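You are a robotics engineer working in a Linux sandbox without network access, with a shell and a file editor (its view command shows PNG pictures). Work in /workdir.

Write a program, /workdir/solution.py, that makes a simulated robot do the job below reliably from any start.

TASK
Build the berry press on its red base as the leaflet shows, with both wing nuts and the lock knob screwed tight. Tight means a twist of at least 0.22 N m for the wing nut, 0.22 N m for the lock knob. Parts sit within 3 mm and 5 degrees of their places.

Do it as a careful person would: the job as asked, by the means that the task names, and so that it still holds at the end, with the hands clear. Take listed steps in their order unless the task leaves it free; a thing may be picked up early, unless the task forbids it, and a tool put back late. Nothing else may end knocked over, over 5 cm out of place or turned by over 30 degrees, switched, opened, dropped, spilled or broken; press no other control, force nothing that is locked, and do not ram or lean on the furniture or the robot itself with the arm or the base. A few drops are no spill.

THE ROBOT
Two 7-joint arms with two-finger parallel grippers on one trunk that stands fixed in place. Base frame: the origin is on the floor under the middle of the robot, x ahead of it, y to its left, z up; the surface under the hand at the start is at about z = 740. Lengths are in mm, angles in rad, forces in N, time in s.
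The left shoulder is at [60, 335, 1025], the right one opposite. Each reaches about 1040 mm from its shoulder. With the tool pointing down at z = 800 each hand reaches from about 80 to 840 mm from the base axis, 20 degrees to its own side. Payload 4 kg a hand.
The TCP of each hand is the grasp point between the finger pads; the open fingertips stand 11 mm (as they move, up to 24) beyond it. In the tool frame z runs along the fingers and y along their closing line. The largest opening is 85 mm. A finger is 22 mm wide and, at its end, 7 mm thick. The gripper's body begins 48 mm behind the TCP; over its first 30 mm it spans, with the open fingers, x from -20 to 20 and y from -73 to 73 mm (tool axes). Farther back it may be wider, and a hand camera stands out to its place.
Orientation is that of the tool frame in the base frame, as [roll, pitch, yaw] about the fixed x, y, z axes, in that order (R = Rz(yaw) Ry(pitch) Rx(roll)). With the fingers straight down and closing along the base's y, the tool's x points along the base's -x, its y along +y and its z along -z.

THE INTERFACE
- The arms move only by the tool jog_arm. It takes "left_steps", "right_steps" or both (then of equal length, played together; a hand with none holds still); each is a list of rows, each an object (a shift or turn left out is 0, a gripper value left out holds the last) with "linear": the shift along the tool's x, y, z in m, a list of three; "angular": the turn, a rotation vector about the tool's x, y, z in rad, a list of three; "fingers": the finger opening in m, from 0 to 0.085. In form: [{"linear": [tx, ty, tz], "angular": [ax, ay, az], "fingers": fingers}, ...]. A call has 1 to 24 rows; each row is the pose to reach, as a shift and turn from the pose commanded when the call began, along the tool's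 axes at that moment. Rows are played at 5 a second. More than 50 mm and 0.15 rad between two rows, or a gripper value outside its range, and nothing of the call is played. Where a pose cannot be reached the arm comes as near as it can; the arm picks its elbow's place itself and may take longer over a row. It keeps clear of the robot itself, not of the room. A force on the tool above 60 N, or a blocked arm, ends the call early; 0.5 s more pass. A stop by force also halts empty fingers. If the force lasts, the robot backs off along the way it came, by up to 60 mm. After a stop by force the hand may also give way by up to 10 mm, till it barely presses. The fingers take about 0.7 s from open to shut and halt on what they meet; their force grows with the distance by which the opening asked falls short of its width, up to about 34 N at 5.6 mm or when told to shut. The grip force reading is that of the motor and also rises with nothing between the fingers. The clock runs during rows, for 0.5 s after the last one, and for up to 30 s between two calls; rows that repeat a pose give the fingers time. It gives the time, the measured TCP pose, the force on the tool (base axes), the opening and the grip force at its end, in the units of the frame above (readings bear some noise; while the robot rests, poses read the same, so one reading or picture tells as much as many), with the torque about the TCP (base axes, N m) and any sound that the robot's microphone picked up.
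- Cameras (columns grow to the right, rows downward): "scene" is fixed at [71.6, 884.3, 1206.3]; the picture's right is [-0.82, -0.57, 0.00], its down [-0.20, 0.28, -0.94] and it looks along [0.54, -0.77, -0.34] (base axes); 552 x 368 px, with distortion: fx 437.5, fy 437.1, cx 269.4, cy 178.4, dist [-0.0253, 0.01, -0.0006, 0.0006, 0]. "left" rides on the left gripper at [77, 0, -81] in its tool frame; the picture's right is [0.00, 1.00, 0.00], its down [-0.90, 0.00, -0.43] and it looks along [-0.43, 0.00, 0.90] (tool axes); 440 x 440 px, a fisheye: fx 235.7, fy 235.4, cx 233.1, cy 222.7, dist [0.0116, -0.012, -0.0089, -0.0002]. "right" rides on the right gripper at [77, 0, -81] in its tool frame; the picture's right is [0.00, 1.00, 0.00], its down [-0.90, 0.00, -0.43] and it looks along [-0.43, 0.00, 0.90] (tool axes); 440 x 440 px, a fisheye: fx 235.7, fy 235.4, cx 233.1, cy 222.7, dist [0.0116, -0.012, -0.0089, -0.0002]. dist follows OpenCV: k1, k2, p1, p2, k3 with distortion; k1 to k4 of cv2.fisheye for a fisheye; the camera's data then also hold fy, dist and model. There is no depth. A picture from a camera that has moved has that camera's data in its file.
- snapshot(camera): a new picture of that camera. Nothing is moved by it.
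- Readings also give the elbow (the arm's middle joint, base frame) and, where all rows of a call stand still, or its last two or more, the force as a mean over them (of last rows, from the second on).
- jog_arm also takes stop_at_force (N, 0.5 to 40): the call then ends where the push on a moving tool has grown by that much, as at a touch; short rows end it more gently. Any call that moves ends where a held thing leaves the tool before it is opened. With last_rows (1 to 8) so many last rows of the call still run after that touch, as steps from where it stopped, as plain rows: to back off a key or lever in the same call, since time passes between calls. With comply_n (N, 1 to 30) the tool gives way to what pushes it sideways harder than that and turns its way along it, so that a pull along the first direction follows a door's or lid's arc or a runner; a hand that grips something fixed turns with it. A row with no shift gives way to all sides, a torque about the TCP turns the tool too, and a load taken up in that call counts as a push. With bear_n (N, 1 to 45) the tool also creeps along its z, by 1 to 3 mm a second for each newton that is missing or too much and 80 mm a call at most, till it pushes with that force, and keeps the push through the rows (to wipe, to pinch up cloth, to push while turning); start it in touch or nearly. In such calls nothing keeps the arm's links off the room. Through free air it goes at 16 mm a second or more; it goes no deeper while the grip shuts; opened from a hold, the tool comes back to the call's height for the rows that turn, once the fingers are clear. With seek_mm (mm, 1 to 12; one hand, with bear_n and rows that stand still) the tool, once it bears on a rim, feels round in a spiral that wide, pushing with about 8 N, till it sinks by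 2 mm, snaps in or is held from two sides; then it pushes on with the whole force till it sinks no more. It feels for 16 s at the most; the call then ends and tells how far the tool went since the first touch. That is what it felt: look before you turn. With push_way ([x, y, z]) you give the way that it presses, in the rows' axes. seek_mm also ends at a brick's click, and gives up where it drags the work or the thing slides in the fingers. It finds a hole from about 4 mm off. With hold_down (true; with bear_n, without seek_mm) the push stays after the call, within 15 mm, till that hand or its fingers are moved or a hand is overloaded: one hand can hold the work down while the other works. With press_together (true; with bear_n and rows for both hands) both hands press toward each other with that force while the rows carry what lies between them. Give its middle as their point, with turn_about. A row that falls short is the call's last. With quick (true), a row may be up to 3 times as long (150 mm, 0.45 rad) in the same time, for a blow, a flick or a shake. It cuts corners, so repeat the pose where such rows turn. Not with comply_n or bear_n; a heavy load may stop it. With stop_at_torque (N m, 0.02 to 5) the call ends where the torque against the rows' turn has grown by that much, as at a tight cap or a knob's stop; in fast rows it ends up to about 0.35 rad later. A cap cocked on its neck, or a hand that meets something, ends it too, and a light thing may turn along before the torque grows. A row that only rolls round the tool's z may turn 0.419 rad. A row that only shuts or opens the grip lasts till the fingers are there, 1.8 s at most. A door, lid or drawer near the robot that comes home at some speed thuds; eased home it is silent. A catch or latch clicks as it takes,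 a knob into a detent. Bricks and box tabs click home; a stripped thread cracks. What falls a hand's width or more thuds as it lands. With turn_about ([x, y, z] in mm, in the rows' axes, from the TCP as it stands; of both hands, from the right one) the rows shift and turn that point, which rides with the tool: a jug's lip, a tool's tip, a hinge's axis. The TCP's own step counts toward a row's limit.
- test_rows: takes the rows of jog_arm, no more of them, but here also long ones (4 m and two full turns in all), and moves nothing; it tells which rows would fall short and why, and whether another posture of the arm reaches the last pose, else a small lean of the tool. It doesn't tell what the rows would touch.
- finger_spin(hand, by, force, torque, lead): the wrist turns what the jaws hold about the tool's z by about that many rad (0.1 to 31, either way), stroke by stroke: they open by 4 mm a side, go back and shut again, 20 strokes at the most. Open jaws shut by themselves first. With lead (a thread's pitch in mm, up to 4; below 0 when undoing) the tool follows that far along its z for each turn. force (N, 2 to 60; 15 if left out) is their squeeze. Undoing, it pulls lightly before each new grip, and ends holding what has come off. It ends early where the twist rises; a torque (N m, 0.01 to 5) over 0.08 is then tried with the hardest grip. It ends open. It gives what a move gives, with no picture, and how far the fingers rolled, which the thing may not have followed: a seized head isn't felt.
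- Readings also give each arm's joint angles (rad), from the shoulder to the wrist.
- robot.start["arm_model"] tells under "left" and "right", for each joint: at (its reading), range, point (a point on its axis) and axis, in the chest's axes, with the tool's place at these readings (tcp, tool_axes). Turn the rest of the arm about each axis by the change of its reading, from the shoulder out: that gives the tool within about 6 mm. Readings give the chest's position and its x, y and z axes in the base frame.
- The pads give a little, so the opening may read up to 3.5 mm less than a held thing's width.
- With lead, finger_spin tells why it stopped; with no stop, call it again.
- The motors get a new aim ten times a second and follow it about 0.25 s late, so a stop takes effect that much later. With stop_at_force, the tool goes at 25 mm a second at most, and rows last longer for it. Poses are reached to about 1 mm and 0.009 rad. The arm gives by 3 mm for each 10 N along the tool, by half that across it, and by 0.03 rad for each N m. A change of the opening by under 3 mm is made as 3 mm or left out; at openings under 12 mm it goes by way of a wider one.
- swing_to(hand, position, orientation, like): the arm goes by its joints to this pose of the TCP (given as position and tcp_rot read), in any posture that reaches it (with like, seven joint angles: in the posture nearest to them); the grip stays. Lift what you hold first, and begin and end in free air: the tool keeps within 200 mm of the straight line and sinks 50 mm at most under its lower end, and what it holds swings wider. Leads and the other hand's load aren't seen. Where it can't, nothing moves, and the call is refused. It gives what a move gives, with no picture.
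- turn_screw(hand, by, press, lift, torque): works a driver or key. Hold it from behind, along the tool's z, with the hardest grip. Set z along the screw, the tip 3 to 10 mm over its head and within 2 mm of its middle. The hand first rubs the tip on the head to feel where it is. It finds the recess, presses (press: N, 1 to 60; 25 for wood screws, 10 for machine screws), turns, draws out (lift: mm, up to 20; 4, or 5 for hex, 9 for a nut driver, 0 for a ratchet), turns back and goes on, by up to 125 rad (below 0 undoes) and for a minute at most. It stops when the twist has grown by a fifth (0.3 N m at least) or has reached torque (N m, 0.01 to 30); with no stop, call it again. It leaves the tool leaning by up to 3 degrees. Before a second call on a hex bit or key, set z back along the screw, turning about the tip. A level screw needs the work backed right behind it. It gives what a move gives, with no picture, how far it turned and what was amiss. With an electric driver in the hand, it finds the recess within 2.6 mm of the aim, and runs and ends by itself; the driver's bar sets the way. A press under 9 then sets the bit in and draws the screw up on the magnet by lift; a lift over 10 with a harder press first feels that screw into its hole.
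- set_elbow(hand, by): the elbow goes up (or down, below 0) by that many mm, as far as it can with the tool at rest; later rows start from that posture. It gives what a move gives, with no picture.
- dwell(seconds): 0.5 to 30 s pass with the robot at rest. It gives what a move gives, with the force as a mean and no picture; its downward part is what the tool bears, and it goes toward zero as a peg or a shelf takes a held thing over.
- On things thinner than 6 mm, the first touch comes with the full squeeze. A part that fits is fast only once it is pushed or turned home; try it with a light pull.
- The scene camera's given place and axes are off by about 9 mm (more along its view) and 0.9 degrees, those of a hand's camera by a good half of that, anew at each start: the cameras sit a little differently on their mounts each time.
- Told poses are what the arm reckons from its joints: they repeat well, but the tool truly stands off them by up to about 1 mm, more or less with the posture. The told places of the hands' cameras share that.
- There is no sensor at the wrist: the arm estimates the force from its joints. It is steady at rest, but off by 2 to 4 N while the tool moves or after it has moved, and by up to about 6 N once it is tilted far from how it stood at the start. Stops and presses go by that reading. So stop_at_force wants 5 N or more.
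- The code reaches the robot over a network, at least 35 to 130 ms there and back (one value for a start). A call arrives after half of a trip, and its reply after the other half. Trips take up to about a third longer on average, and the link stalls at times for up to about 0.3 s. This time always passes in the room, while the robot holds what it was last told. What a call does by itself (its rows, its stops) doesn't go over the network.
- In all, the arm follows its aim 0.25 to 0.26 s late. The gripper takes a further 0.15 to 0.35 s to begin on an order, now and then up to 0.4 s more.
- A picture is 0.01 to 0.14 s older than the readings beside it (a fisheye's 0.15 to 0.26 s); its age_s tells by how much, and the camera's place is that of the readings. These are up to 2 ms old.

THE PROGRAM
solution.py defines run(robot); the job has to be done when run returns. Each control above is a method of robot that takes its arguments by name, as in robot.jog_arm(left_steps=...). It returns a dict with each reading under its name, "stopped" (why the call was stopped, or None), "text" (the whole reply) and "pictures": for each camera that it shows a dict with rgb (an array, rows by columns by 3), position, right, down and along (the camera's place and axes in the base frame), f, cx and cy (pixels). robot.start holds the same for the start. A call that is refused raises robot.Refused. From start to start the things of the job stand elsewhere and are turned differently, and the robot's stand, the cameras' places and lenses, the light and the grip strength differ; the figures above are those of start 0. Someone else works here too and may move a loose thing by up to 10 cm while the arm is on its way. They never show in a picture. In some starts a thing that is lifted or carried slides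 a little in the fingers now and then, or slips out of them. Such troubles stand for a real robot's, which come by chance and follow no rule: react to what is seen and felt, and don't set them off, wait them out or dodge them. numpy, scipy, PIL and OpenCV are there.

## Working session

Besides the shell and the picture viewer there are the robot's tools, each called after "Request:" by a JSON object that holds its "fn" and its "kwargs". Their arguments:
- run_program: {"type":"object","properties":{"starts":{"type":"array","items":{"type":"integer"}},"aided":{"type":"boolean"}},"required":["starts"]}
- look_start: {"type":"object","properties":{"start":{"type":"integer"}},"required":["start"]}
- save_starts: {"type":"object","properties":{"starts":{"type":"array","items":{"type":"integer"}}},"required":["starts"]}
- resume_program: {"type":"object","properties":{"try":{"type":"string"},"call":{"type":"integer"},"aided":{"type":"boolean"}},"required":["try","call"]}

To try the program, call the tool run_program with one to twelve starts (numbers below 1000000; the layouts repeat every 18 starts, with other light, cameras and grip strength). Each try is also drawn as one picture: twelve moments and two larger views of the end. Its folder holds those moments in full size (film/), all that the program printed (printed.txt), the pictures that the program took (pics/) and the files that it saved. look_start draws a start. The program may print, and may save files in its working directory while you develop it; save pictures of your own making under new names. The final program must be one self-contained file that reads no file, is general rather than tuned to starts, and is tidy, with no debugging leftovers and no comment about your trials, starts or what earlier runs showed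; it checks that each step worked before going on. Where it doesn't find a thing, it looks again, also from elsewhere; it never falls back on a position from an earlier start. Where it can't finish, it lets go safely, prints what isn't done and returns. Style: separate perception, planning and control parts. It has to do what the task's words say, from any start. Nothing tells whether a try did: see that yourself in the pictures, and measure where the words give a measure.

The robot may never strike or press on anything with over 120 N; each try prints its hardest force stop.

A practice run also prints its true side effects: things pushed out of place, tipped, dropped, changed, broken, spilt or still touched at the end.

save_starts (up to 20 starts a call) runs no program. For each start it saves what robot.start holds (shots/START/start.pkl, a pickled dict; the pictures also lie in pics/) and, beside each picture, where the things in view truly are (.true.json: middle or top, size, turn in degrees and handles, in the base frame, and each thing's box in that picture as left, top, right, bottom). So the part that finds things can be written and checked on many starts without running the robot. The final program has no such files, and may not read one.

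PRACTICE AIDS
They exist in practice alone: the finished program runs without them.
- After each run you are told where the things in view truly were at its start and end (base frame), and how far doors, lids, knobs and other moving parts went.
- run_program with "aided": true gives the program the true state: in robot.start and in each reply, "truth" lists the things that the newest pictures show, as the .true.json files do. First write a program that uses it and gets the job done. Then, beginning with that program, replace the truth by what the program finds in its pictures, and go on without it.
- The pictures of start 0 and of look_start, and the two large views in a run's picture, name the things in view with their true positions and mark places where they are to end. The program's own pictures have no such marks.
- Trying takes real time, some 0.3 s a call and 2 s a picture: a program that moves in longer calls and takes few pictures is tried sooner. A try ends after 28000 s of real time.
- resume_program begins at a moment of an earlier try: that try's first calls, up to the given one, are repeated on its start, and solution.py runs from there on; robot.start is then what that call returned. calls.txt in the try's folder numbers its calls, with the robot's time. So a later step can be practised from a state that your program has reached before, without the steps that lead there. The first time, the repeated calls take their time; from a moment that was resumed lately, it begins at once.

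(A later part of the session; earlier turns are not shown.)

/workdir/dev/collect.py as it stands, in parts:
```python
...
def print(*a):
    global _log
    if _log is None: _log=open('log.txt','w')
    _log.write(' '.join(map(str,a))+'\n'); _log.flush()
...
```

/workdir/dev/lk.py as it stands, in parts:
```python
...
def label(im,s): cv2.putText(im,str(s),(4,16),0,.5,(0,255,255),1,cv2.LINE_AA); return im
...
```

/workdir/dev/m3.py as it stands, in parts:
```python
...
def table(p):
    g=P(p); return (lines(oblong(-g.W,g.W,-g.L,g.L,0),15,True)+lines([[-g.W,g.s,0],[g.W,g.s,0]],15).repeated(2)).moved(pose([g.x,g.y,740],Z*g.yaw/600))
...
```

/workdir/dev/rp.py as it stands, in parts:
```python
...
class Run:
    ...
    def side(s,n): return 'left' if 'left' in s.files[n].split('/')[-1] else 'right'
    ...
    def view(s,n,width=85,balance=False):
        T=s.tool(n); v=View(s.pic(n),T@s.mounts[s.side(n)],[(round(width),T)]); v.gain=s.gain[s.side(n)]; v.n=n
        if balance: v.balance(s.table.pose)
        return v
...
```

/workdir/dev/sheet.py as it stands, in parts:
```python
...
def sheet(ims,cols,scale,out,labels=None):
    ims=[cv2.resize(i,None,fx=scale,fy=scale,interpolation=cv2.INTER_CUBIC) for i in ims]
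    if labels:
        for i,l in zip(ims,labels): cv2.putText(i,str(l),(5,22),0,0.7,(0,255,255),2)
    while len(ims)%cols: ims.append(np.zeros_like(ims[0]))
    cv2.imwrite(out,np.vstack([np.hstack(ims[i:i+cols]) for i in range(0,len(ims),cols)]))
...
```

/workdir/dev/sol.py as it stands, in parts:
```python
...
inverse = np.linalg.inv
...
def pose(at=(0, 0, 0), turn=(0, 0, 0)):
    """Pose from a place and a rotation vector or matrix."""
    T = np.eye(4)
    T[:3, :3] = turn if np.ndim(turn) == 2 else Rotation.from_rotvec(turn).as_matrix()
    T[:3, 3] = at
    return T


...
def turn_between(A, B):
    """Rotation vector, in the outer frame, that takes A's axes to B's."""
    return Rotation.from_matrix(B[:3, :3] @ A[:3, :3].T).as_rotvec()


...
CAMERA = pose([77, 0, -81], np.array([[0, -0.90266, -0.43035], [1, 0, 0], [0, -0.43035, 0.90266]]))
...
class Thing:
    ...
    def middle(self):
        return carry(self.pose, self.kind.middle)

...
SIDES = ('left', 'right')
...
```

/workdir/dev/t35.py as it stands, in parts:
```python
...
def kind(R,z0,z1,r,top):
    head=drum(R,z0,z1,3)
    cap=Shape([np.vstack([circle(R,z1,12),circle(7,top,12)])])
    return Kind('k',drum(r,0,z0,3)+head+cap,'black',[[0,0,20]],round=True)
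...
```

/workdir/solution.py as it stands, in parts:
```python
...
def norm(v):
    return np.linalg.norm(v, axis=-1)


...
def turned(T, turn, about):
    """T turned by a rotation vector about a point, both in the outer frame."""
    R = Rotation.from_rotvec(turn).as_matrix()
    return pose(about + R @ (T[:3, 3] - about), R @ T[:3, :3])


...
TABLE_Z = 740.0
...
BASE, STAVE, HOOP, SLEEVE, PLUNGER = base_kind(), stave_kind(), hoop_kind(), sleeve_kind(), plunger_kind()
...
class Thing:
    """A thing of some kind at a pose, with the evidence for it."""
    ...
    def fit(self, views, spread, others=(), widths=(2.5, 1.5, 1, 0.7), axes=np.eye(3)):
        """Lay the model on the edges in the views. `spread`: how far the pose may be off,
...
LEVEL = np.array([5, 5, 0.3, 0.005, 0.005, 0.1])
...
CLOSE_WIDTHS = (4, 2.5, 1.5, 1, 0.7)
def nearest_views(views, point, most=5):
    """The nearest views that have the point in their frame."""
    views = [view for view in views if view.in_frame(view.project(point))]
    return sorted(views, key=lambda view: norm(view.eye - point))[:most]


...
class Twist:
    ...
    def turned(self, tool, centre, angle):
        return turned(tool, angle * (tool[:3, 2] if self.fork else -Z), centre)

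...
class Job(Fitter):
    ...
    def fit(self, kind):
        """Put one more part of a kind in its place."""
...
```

View /workdir/view/cs4101.png

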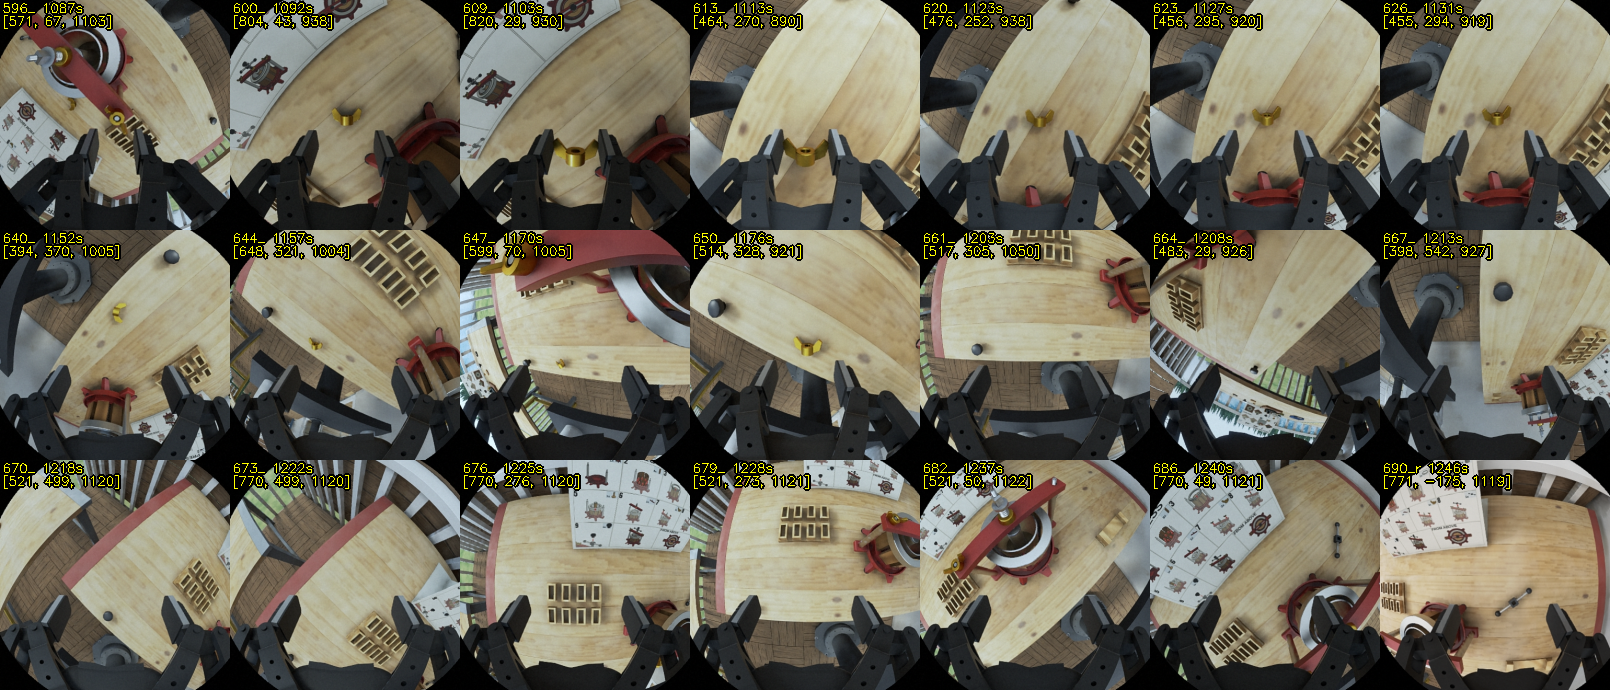

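View /workdir/view/cs4104.png

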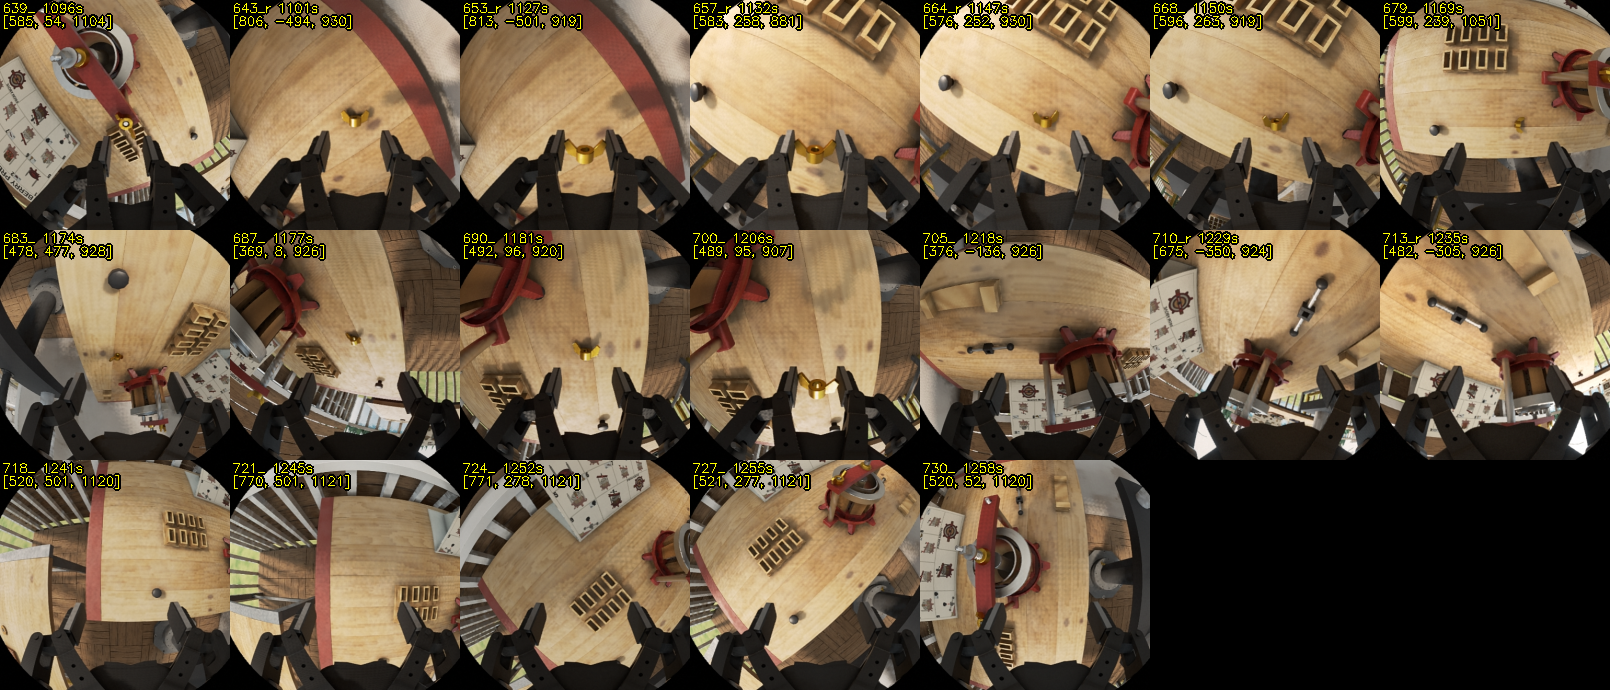

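View /workdir/view/cs4106.png

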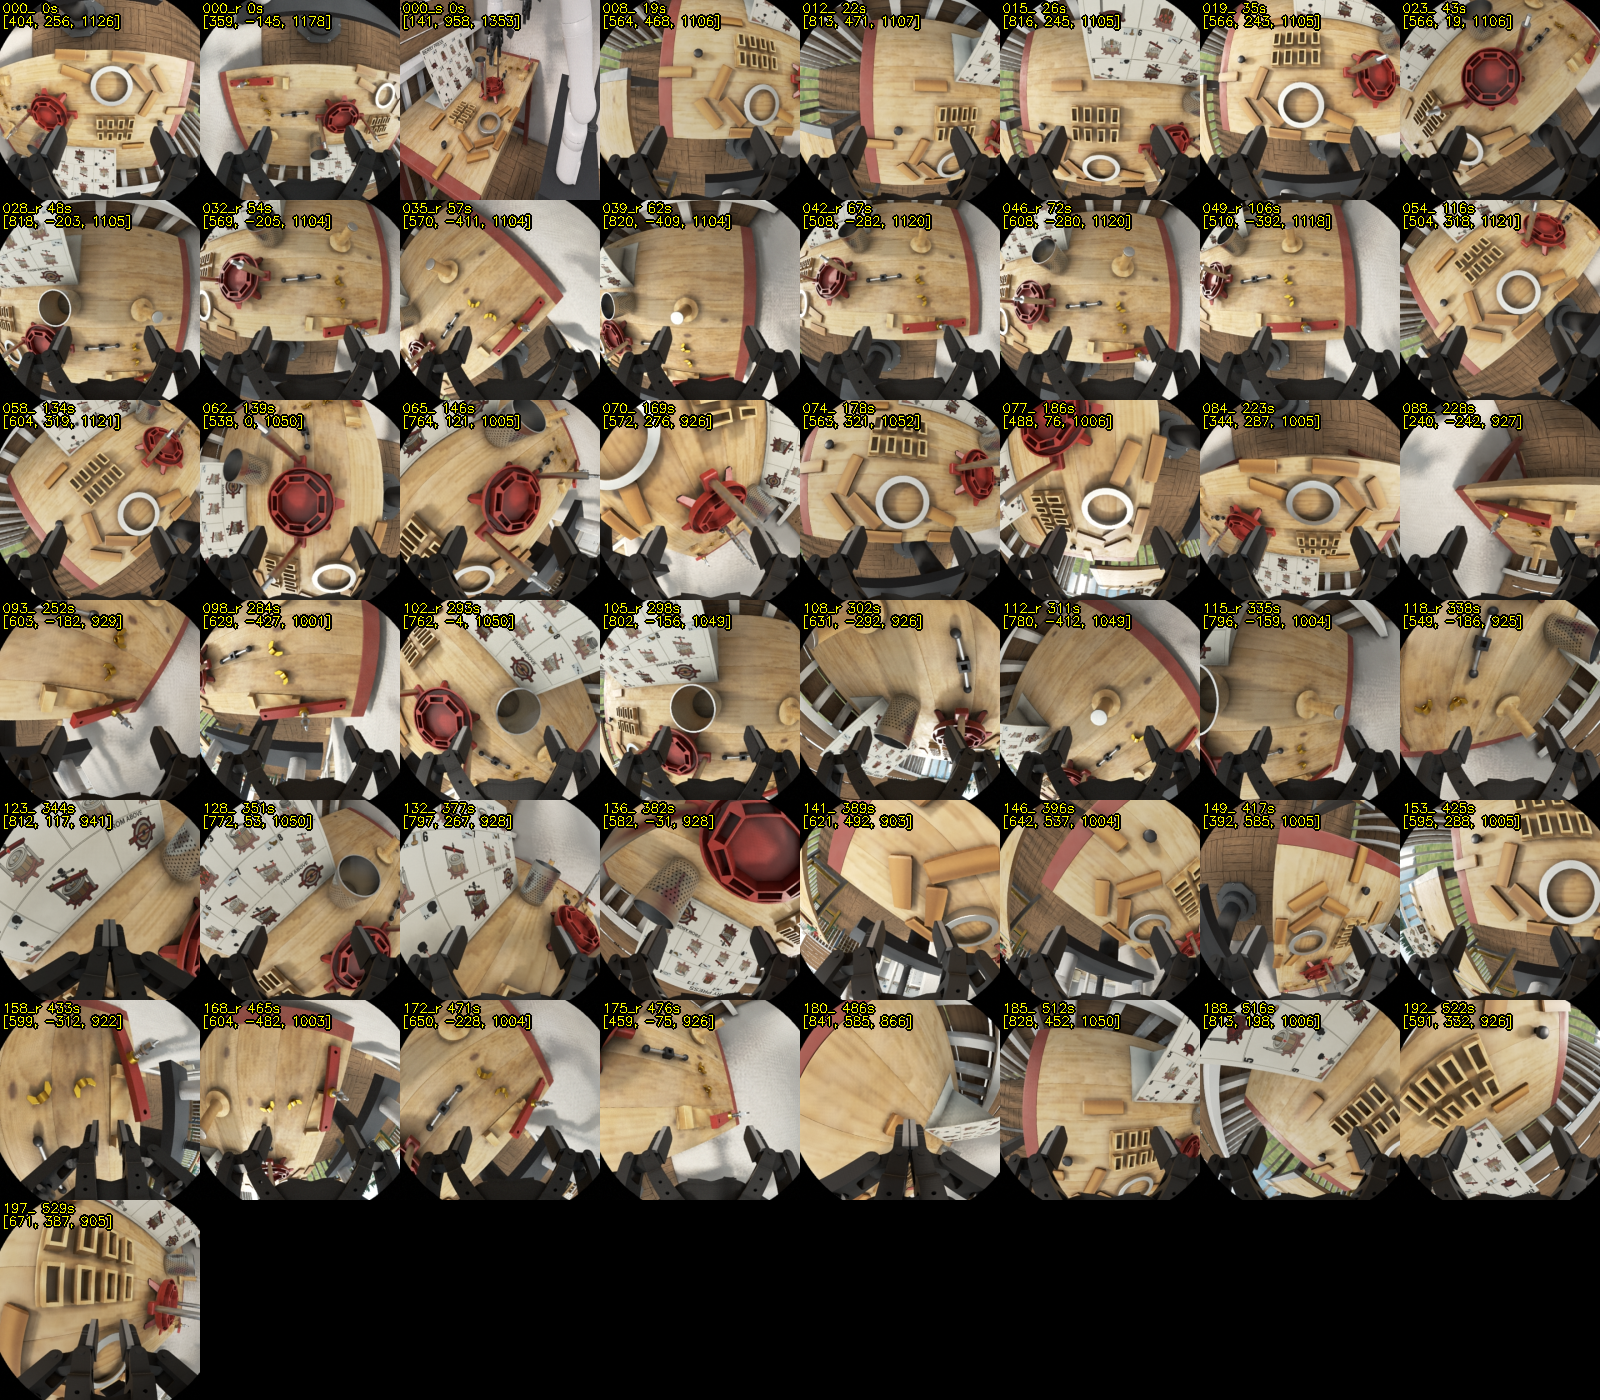

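```bash
cd /workdir/dev && export OMP_NUM_THREADS=1 OPENBLAS_NUM_THREADS=1 && cat > t99.py <<'E'
from rp import *
r=Run('037_start4106')
print(r.ns)
for k in SIDES:
    d=inverse(CAMERA)@r.mounts[k]; print(k,'mount off',d[:3,3].round(1),np.degrees(turn_between(np.eye(4),d)).round(2))
print('table',r.table.pose[:3,3].round(), np.degrees(np.arctan2(r.table.pose[1,0],r.table.pose[0,0])).round(1))
print([(t.kind.name,t.middle.round().astype(int).tolist()) for t in r.things])
E
timeout 100 python3 t99.py
```

```text
[8, 12, 15, 19, 23, 28, 32, 35, 39, 42, 46, 49, 54, 58]
left mount off [ 4.9 -3.4 -2.7] [ 1.93  0.19 -0.12]
right mount off [-2.8 -3.5 -0.3] [0.61 0.52 0.11]
table [743.  22. 740.] 0.1
[('leaflet', [941, 74, 885]), ('handle', [620, -197, 749]), ('wing nut', [541, -337, 749]), ('wing nut', [612, -327, 749]), ('crossbar', [452, -393, 797]), ('plunger', [762, -337, 804]), ('stave', [847, 376, 774]), ('sleeve', [783, -79, 803]), ('stave', [496, 360, 746]), ('stave', [493, 437, 763]), ('hoop', [522, 254, 777]), ('base', [614, 20, 849])]
```

```bash
cd /workdir/dev && export OMP_NUM_THREADS=1 OPENBLAS_NUM_THREADS=1 && cat > t100.py <<'E'
from rp import *
ims=[]
for s in (4096,4097,4098,4099,4100,4102,4103,4105):
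    f=max(glob.glob(f'/workdir/runs/037_start{s}/pics/*.png'),key=lambda p:int(os.path.basename(p).split('_')[0]))
    ims.append(label(cv2.resize(cv2.imread(f),(400,400)),s))
sheet(ims,4,'last')
r=Run('037_start4106')
ns=[n for n in r.ns if r.side(n)=='left']
def score(mount):
    r.mounts['left']=mount; V=[r.view(n,85,True) for n in ns]
    T=[Thing(HOOP,pose([520,270,TABLE_Z])@HOOP.rests[0])]+[Thing(STAVE,pose([x,y,TABLE_Z],Z*np.radians(a))@STAVE.rests[0]) for x,y,a in ((419,325,-33),(489,454,-27),(592,420,47),(831,389,163),(625,568,92))]
    out=[]
    for t in T:
        f=max((Thing(t.kind,turned(t.pose,Z*k*np.pi/2,t.middle)).fit(nearest_views(V,t.middle),LEVEL,(),CLOSE_WIDTHS) for k in (0,1)),key=lambda f:f.support)
        out.append((round(float(f.support),2),round(float(norm(f.middle-t.middle)),1)))
    return out
cal=r.mounts['left']
print('calibrated',score(cal)); print('nominal',score(CAMERA))
for a in (-1,-2,-3): print('calibrated, turned',a,score(cal@pose(turn=X*np.radians(a))))
E
timeout 90 python3 t100.py; cd .. ; md5sum solution.py runs/037_start4105/solution.py; grep -nE "open\(|pickle|truth|imwrite|print\(" solution.py
```

```text
calibrated [(0.27, 10.6), (0.24, 12.9), (0.32, 11.5), (0.35, 12.7), (0.2, 13.0), (0.29, 16.3)]
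nominal [(0.3, 8.3), (0.2, 4.1), (0.26, 3.1), (0.34, 3.2), (0.38, 7.7), (0.44, 4.1)]
calibrated, turned -1 [(0.25, 6.5), (0.35, 9.3), (0.3, 9.5), (0.36, 8.7), (0.19, 12.4), (0.33, 10.0)]
calibrated, turned -2 [(0.26, 9.3), (0.22, 2.5), (0.28, 9.2), (0.33, 4.2), (0.36, 12.2), (0.37, 4.4)]
calibrated, turned -3 [(0.27, 9.3), (0.24, 5.7), (0.2, 4.7), (0.36, 7.3), (0.44, 13.0), (0.37, 3.9)]
891cba05854e3ef8e4912de9151b9758  solution.py
891cba05854e3ef8e4912de9151b9758  runs/037_start4105/solution.py
1884:    def way_to_the_open(self, arm, width):
2085:        path = self.room.way_to_the_open(arm, width) if route is None else None
2742:        print(f'Stopped: {reason}. Not done:', ', '.join(f'{job.wanting(kind)} x {kind.name}' for kind in PARTS if job.wanting(kind)))
```

View /workdir/view/last.png

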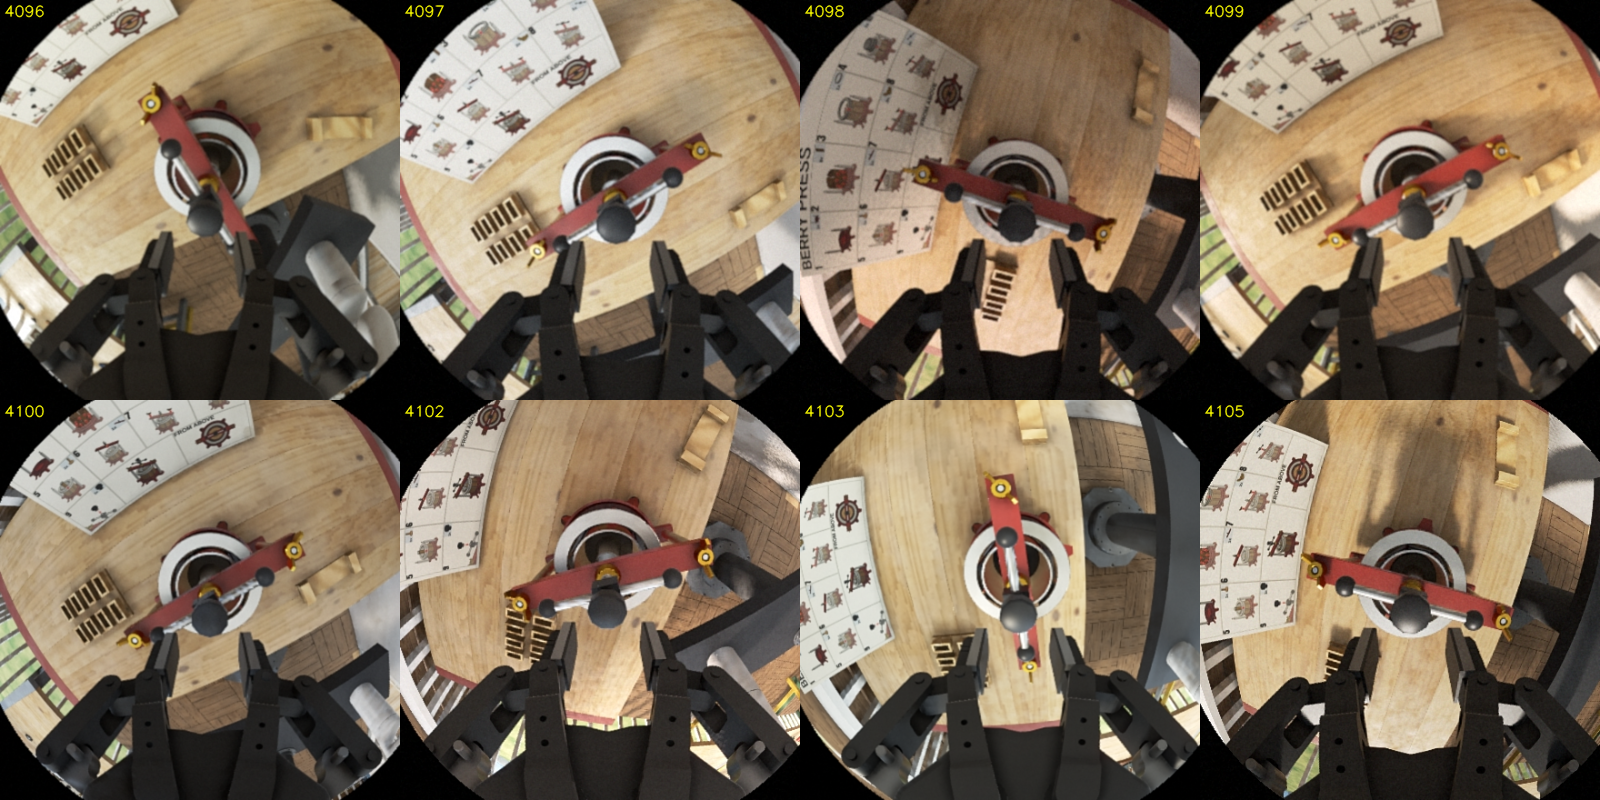

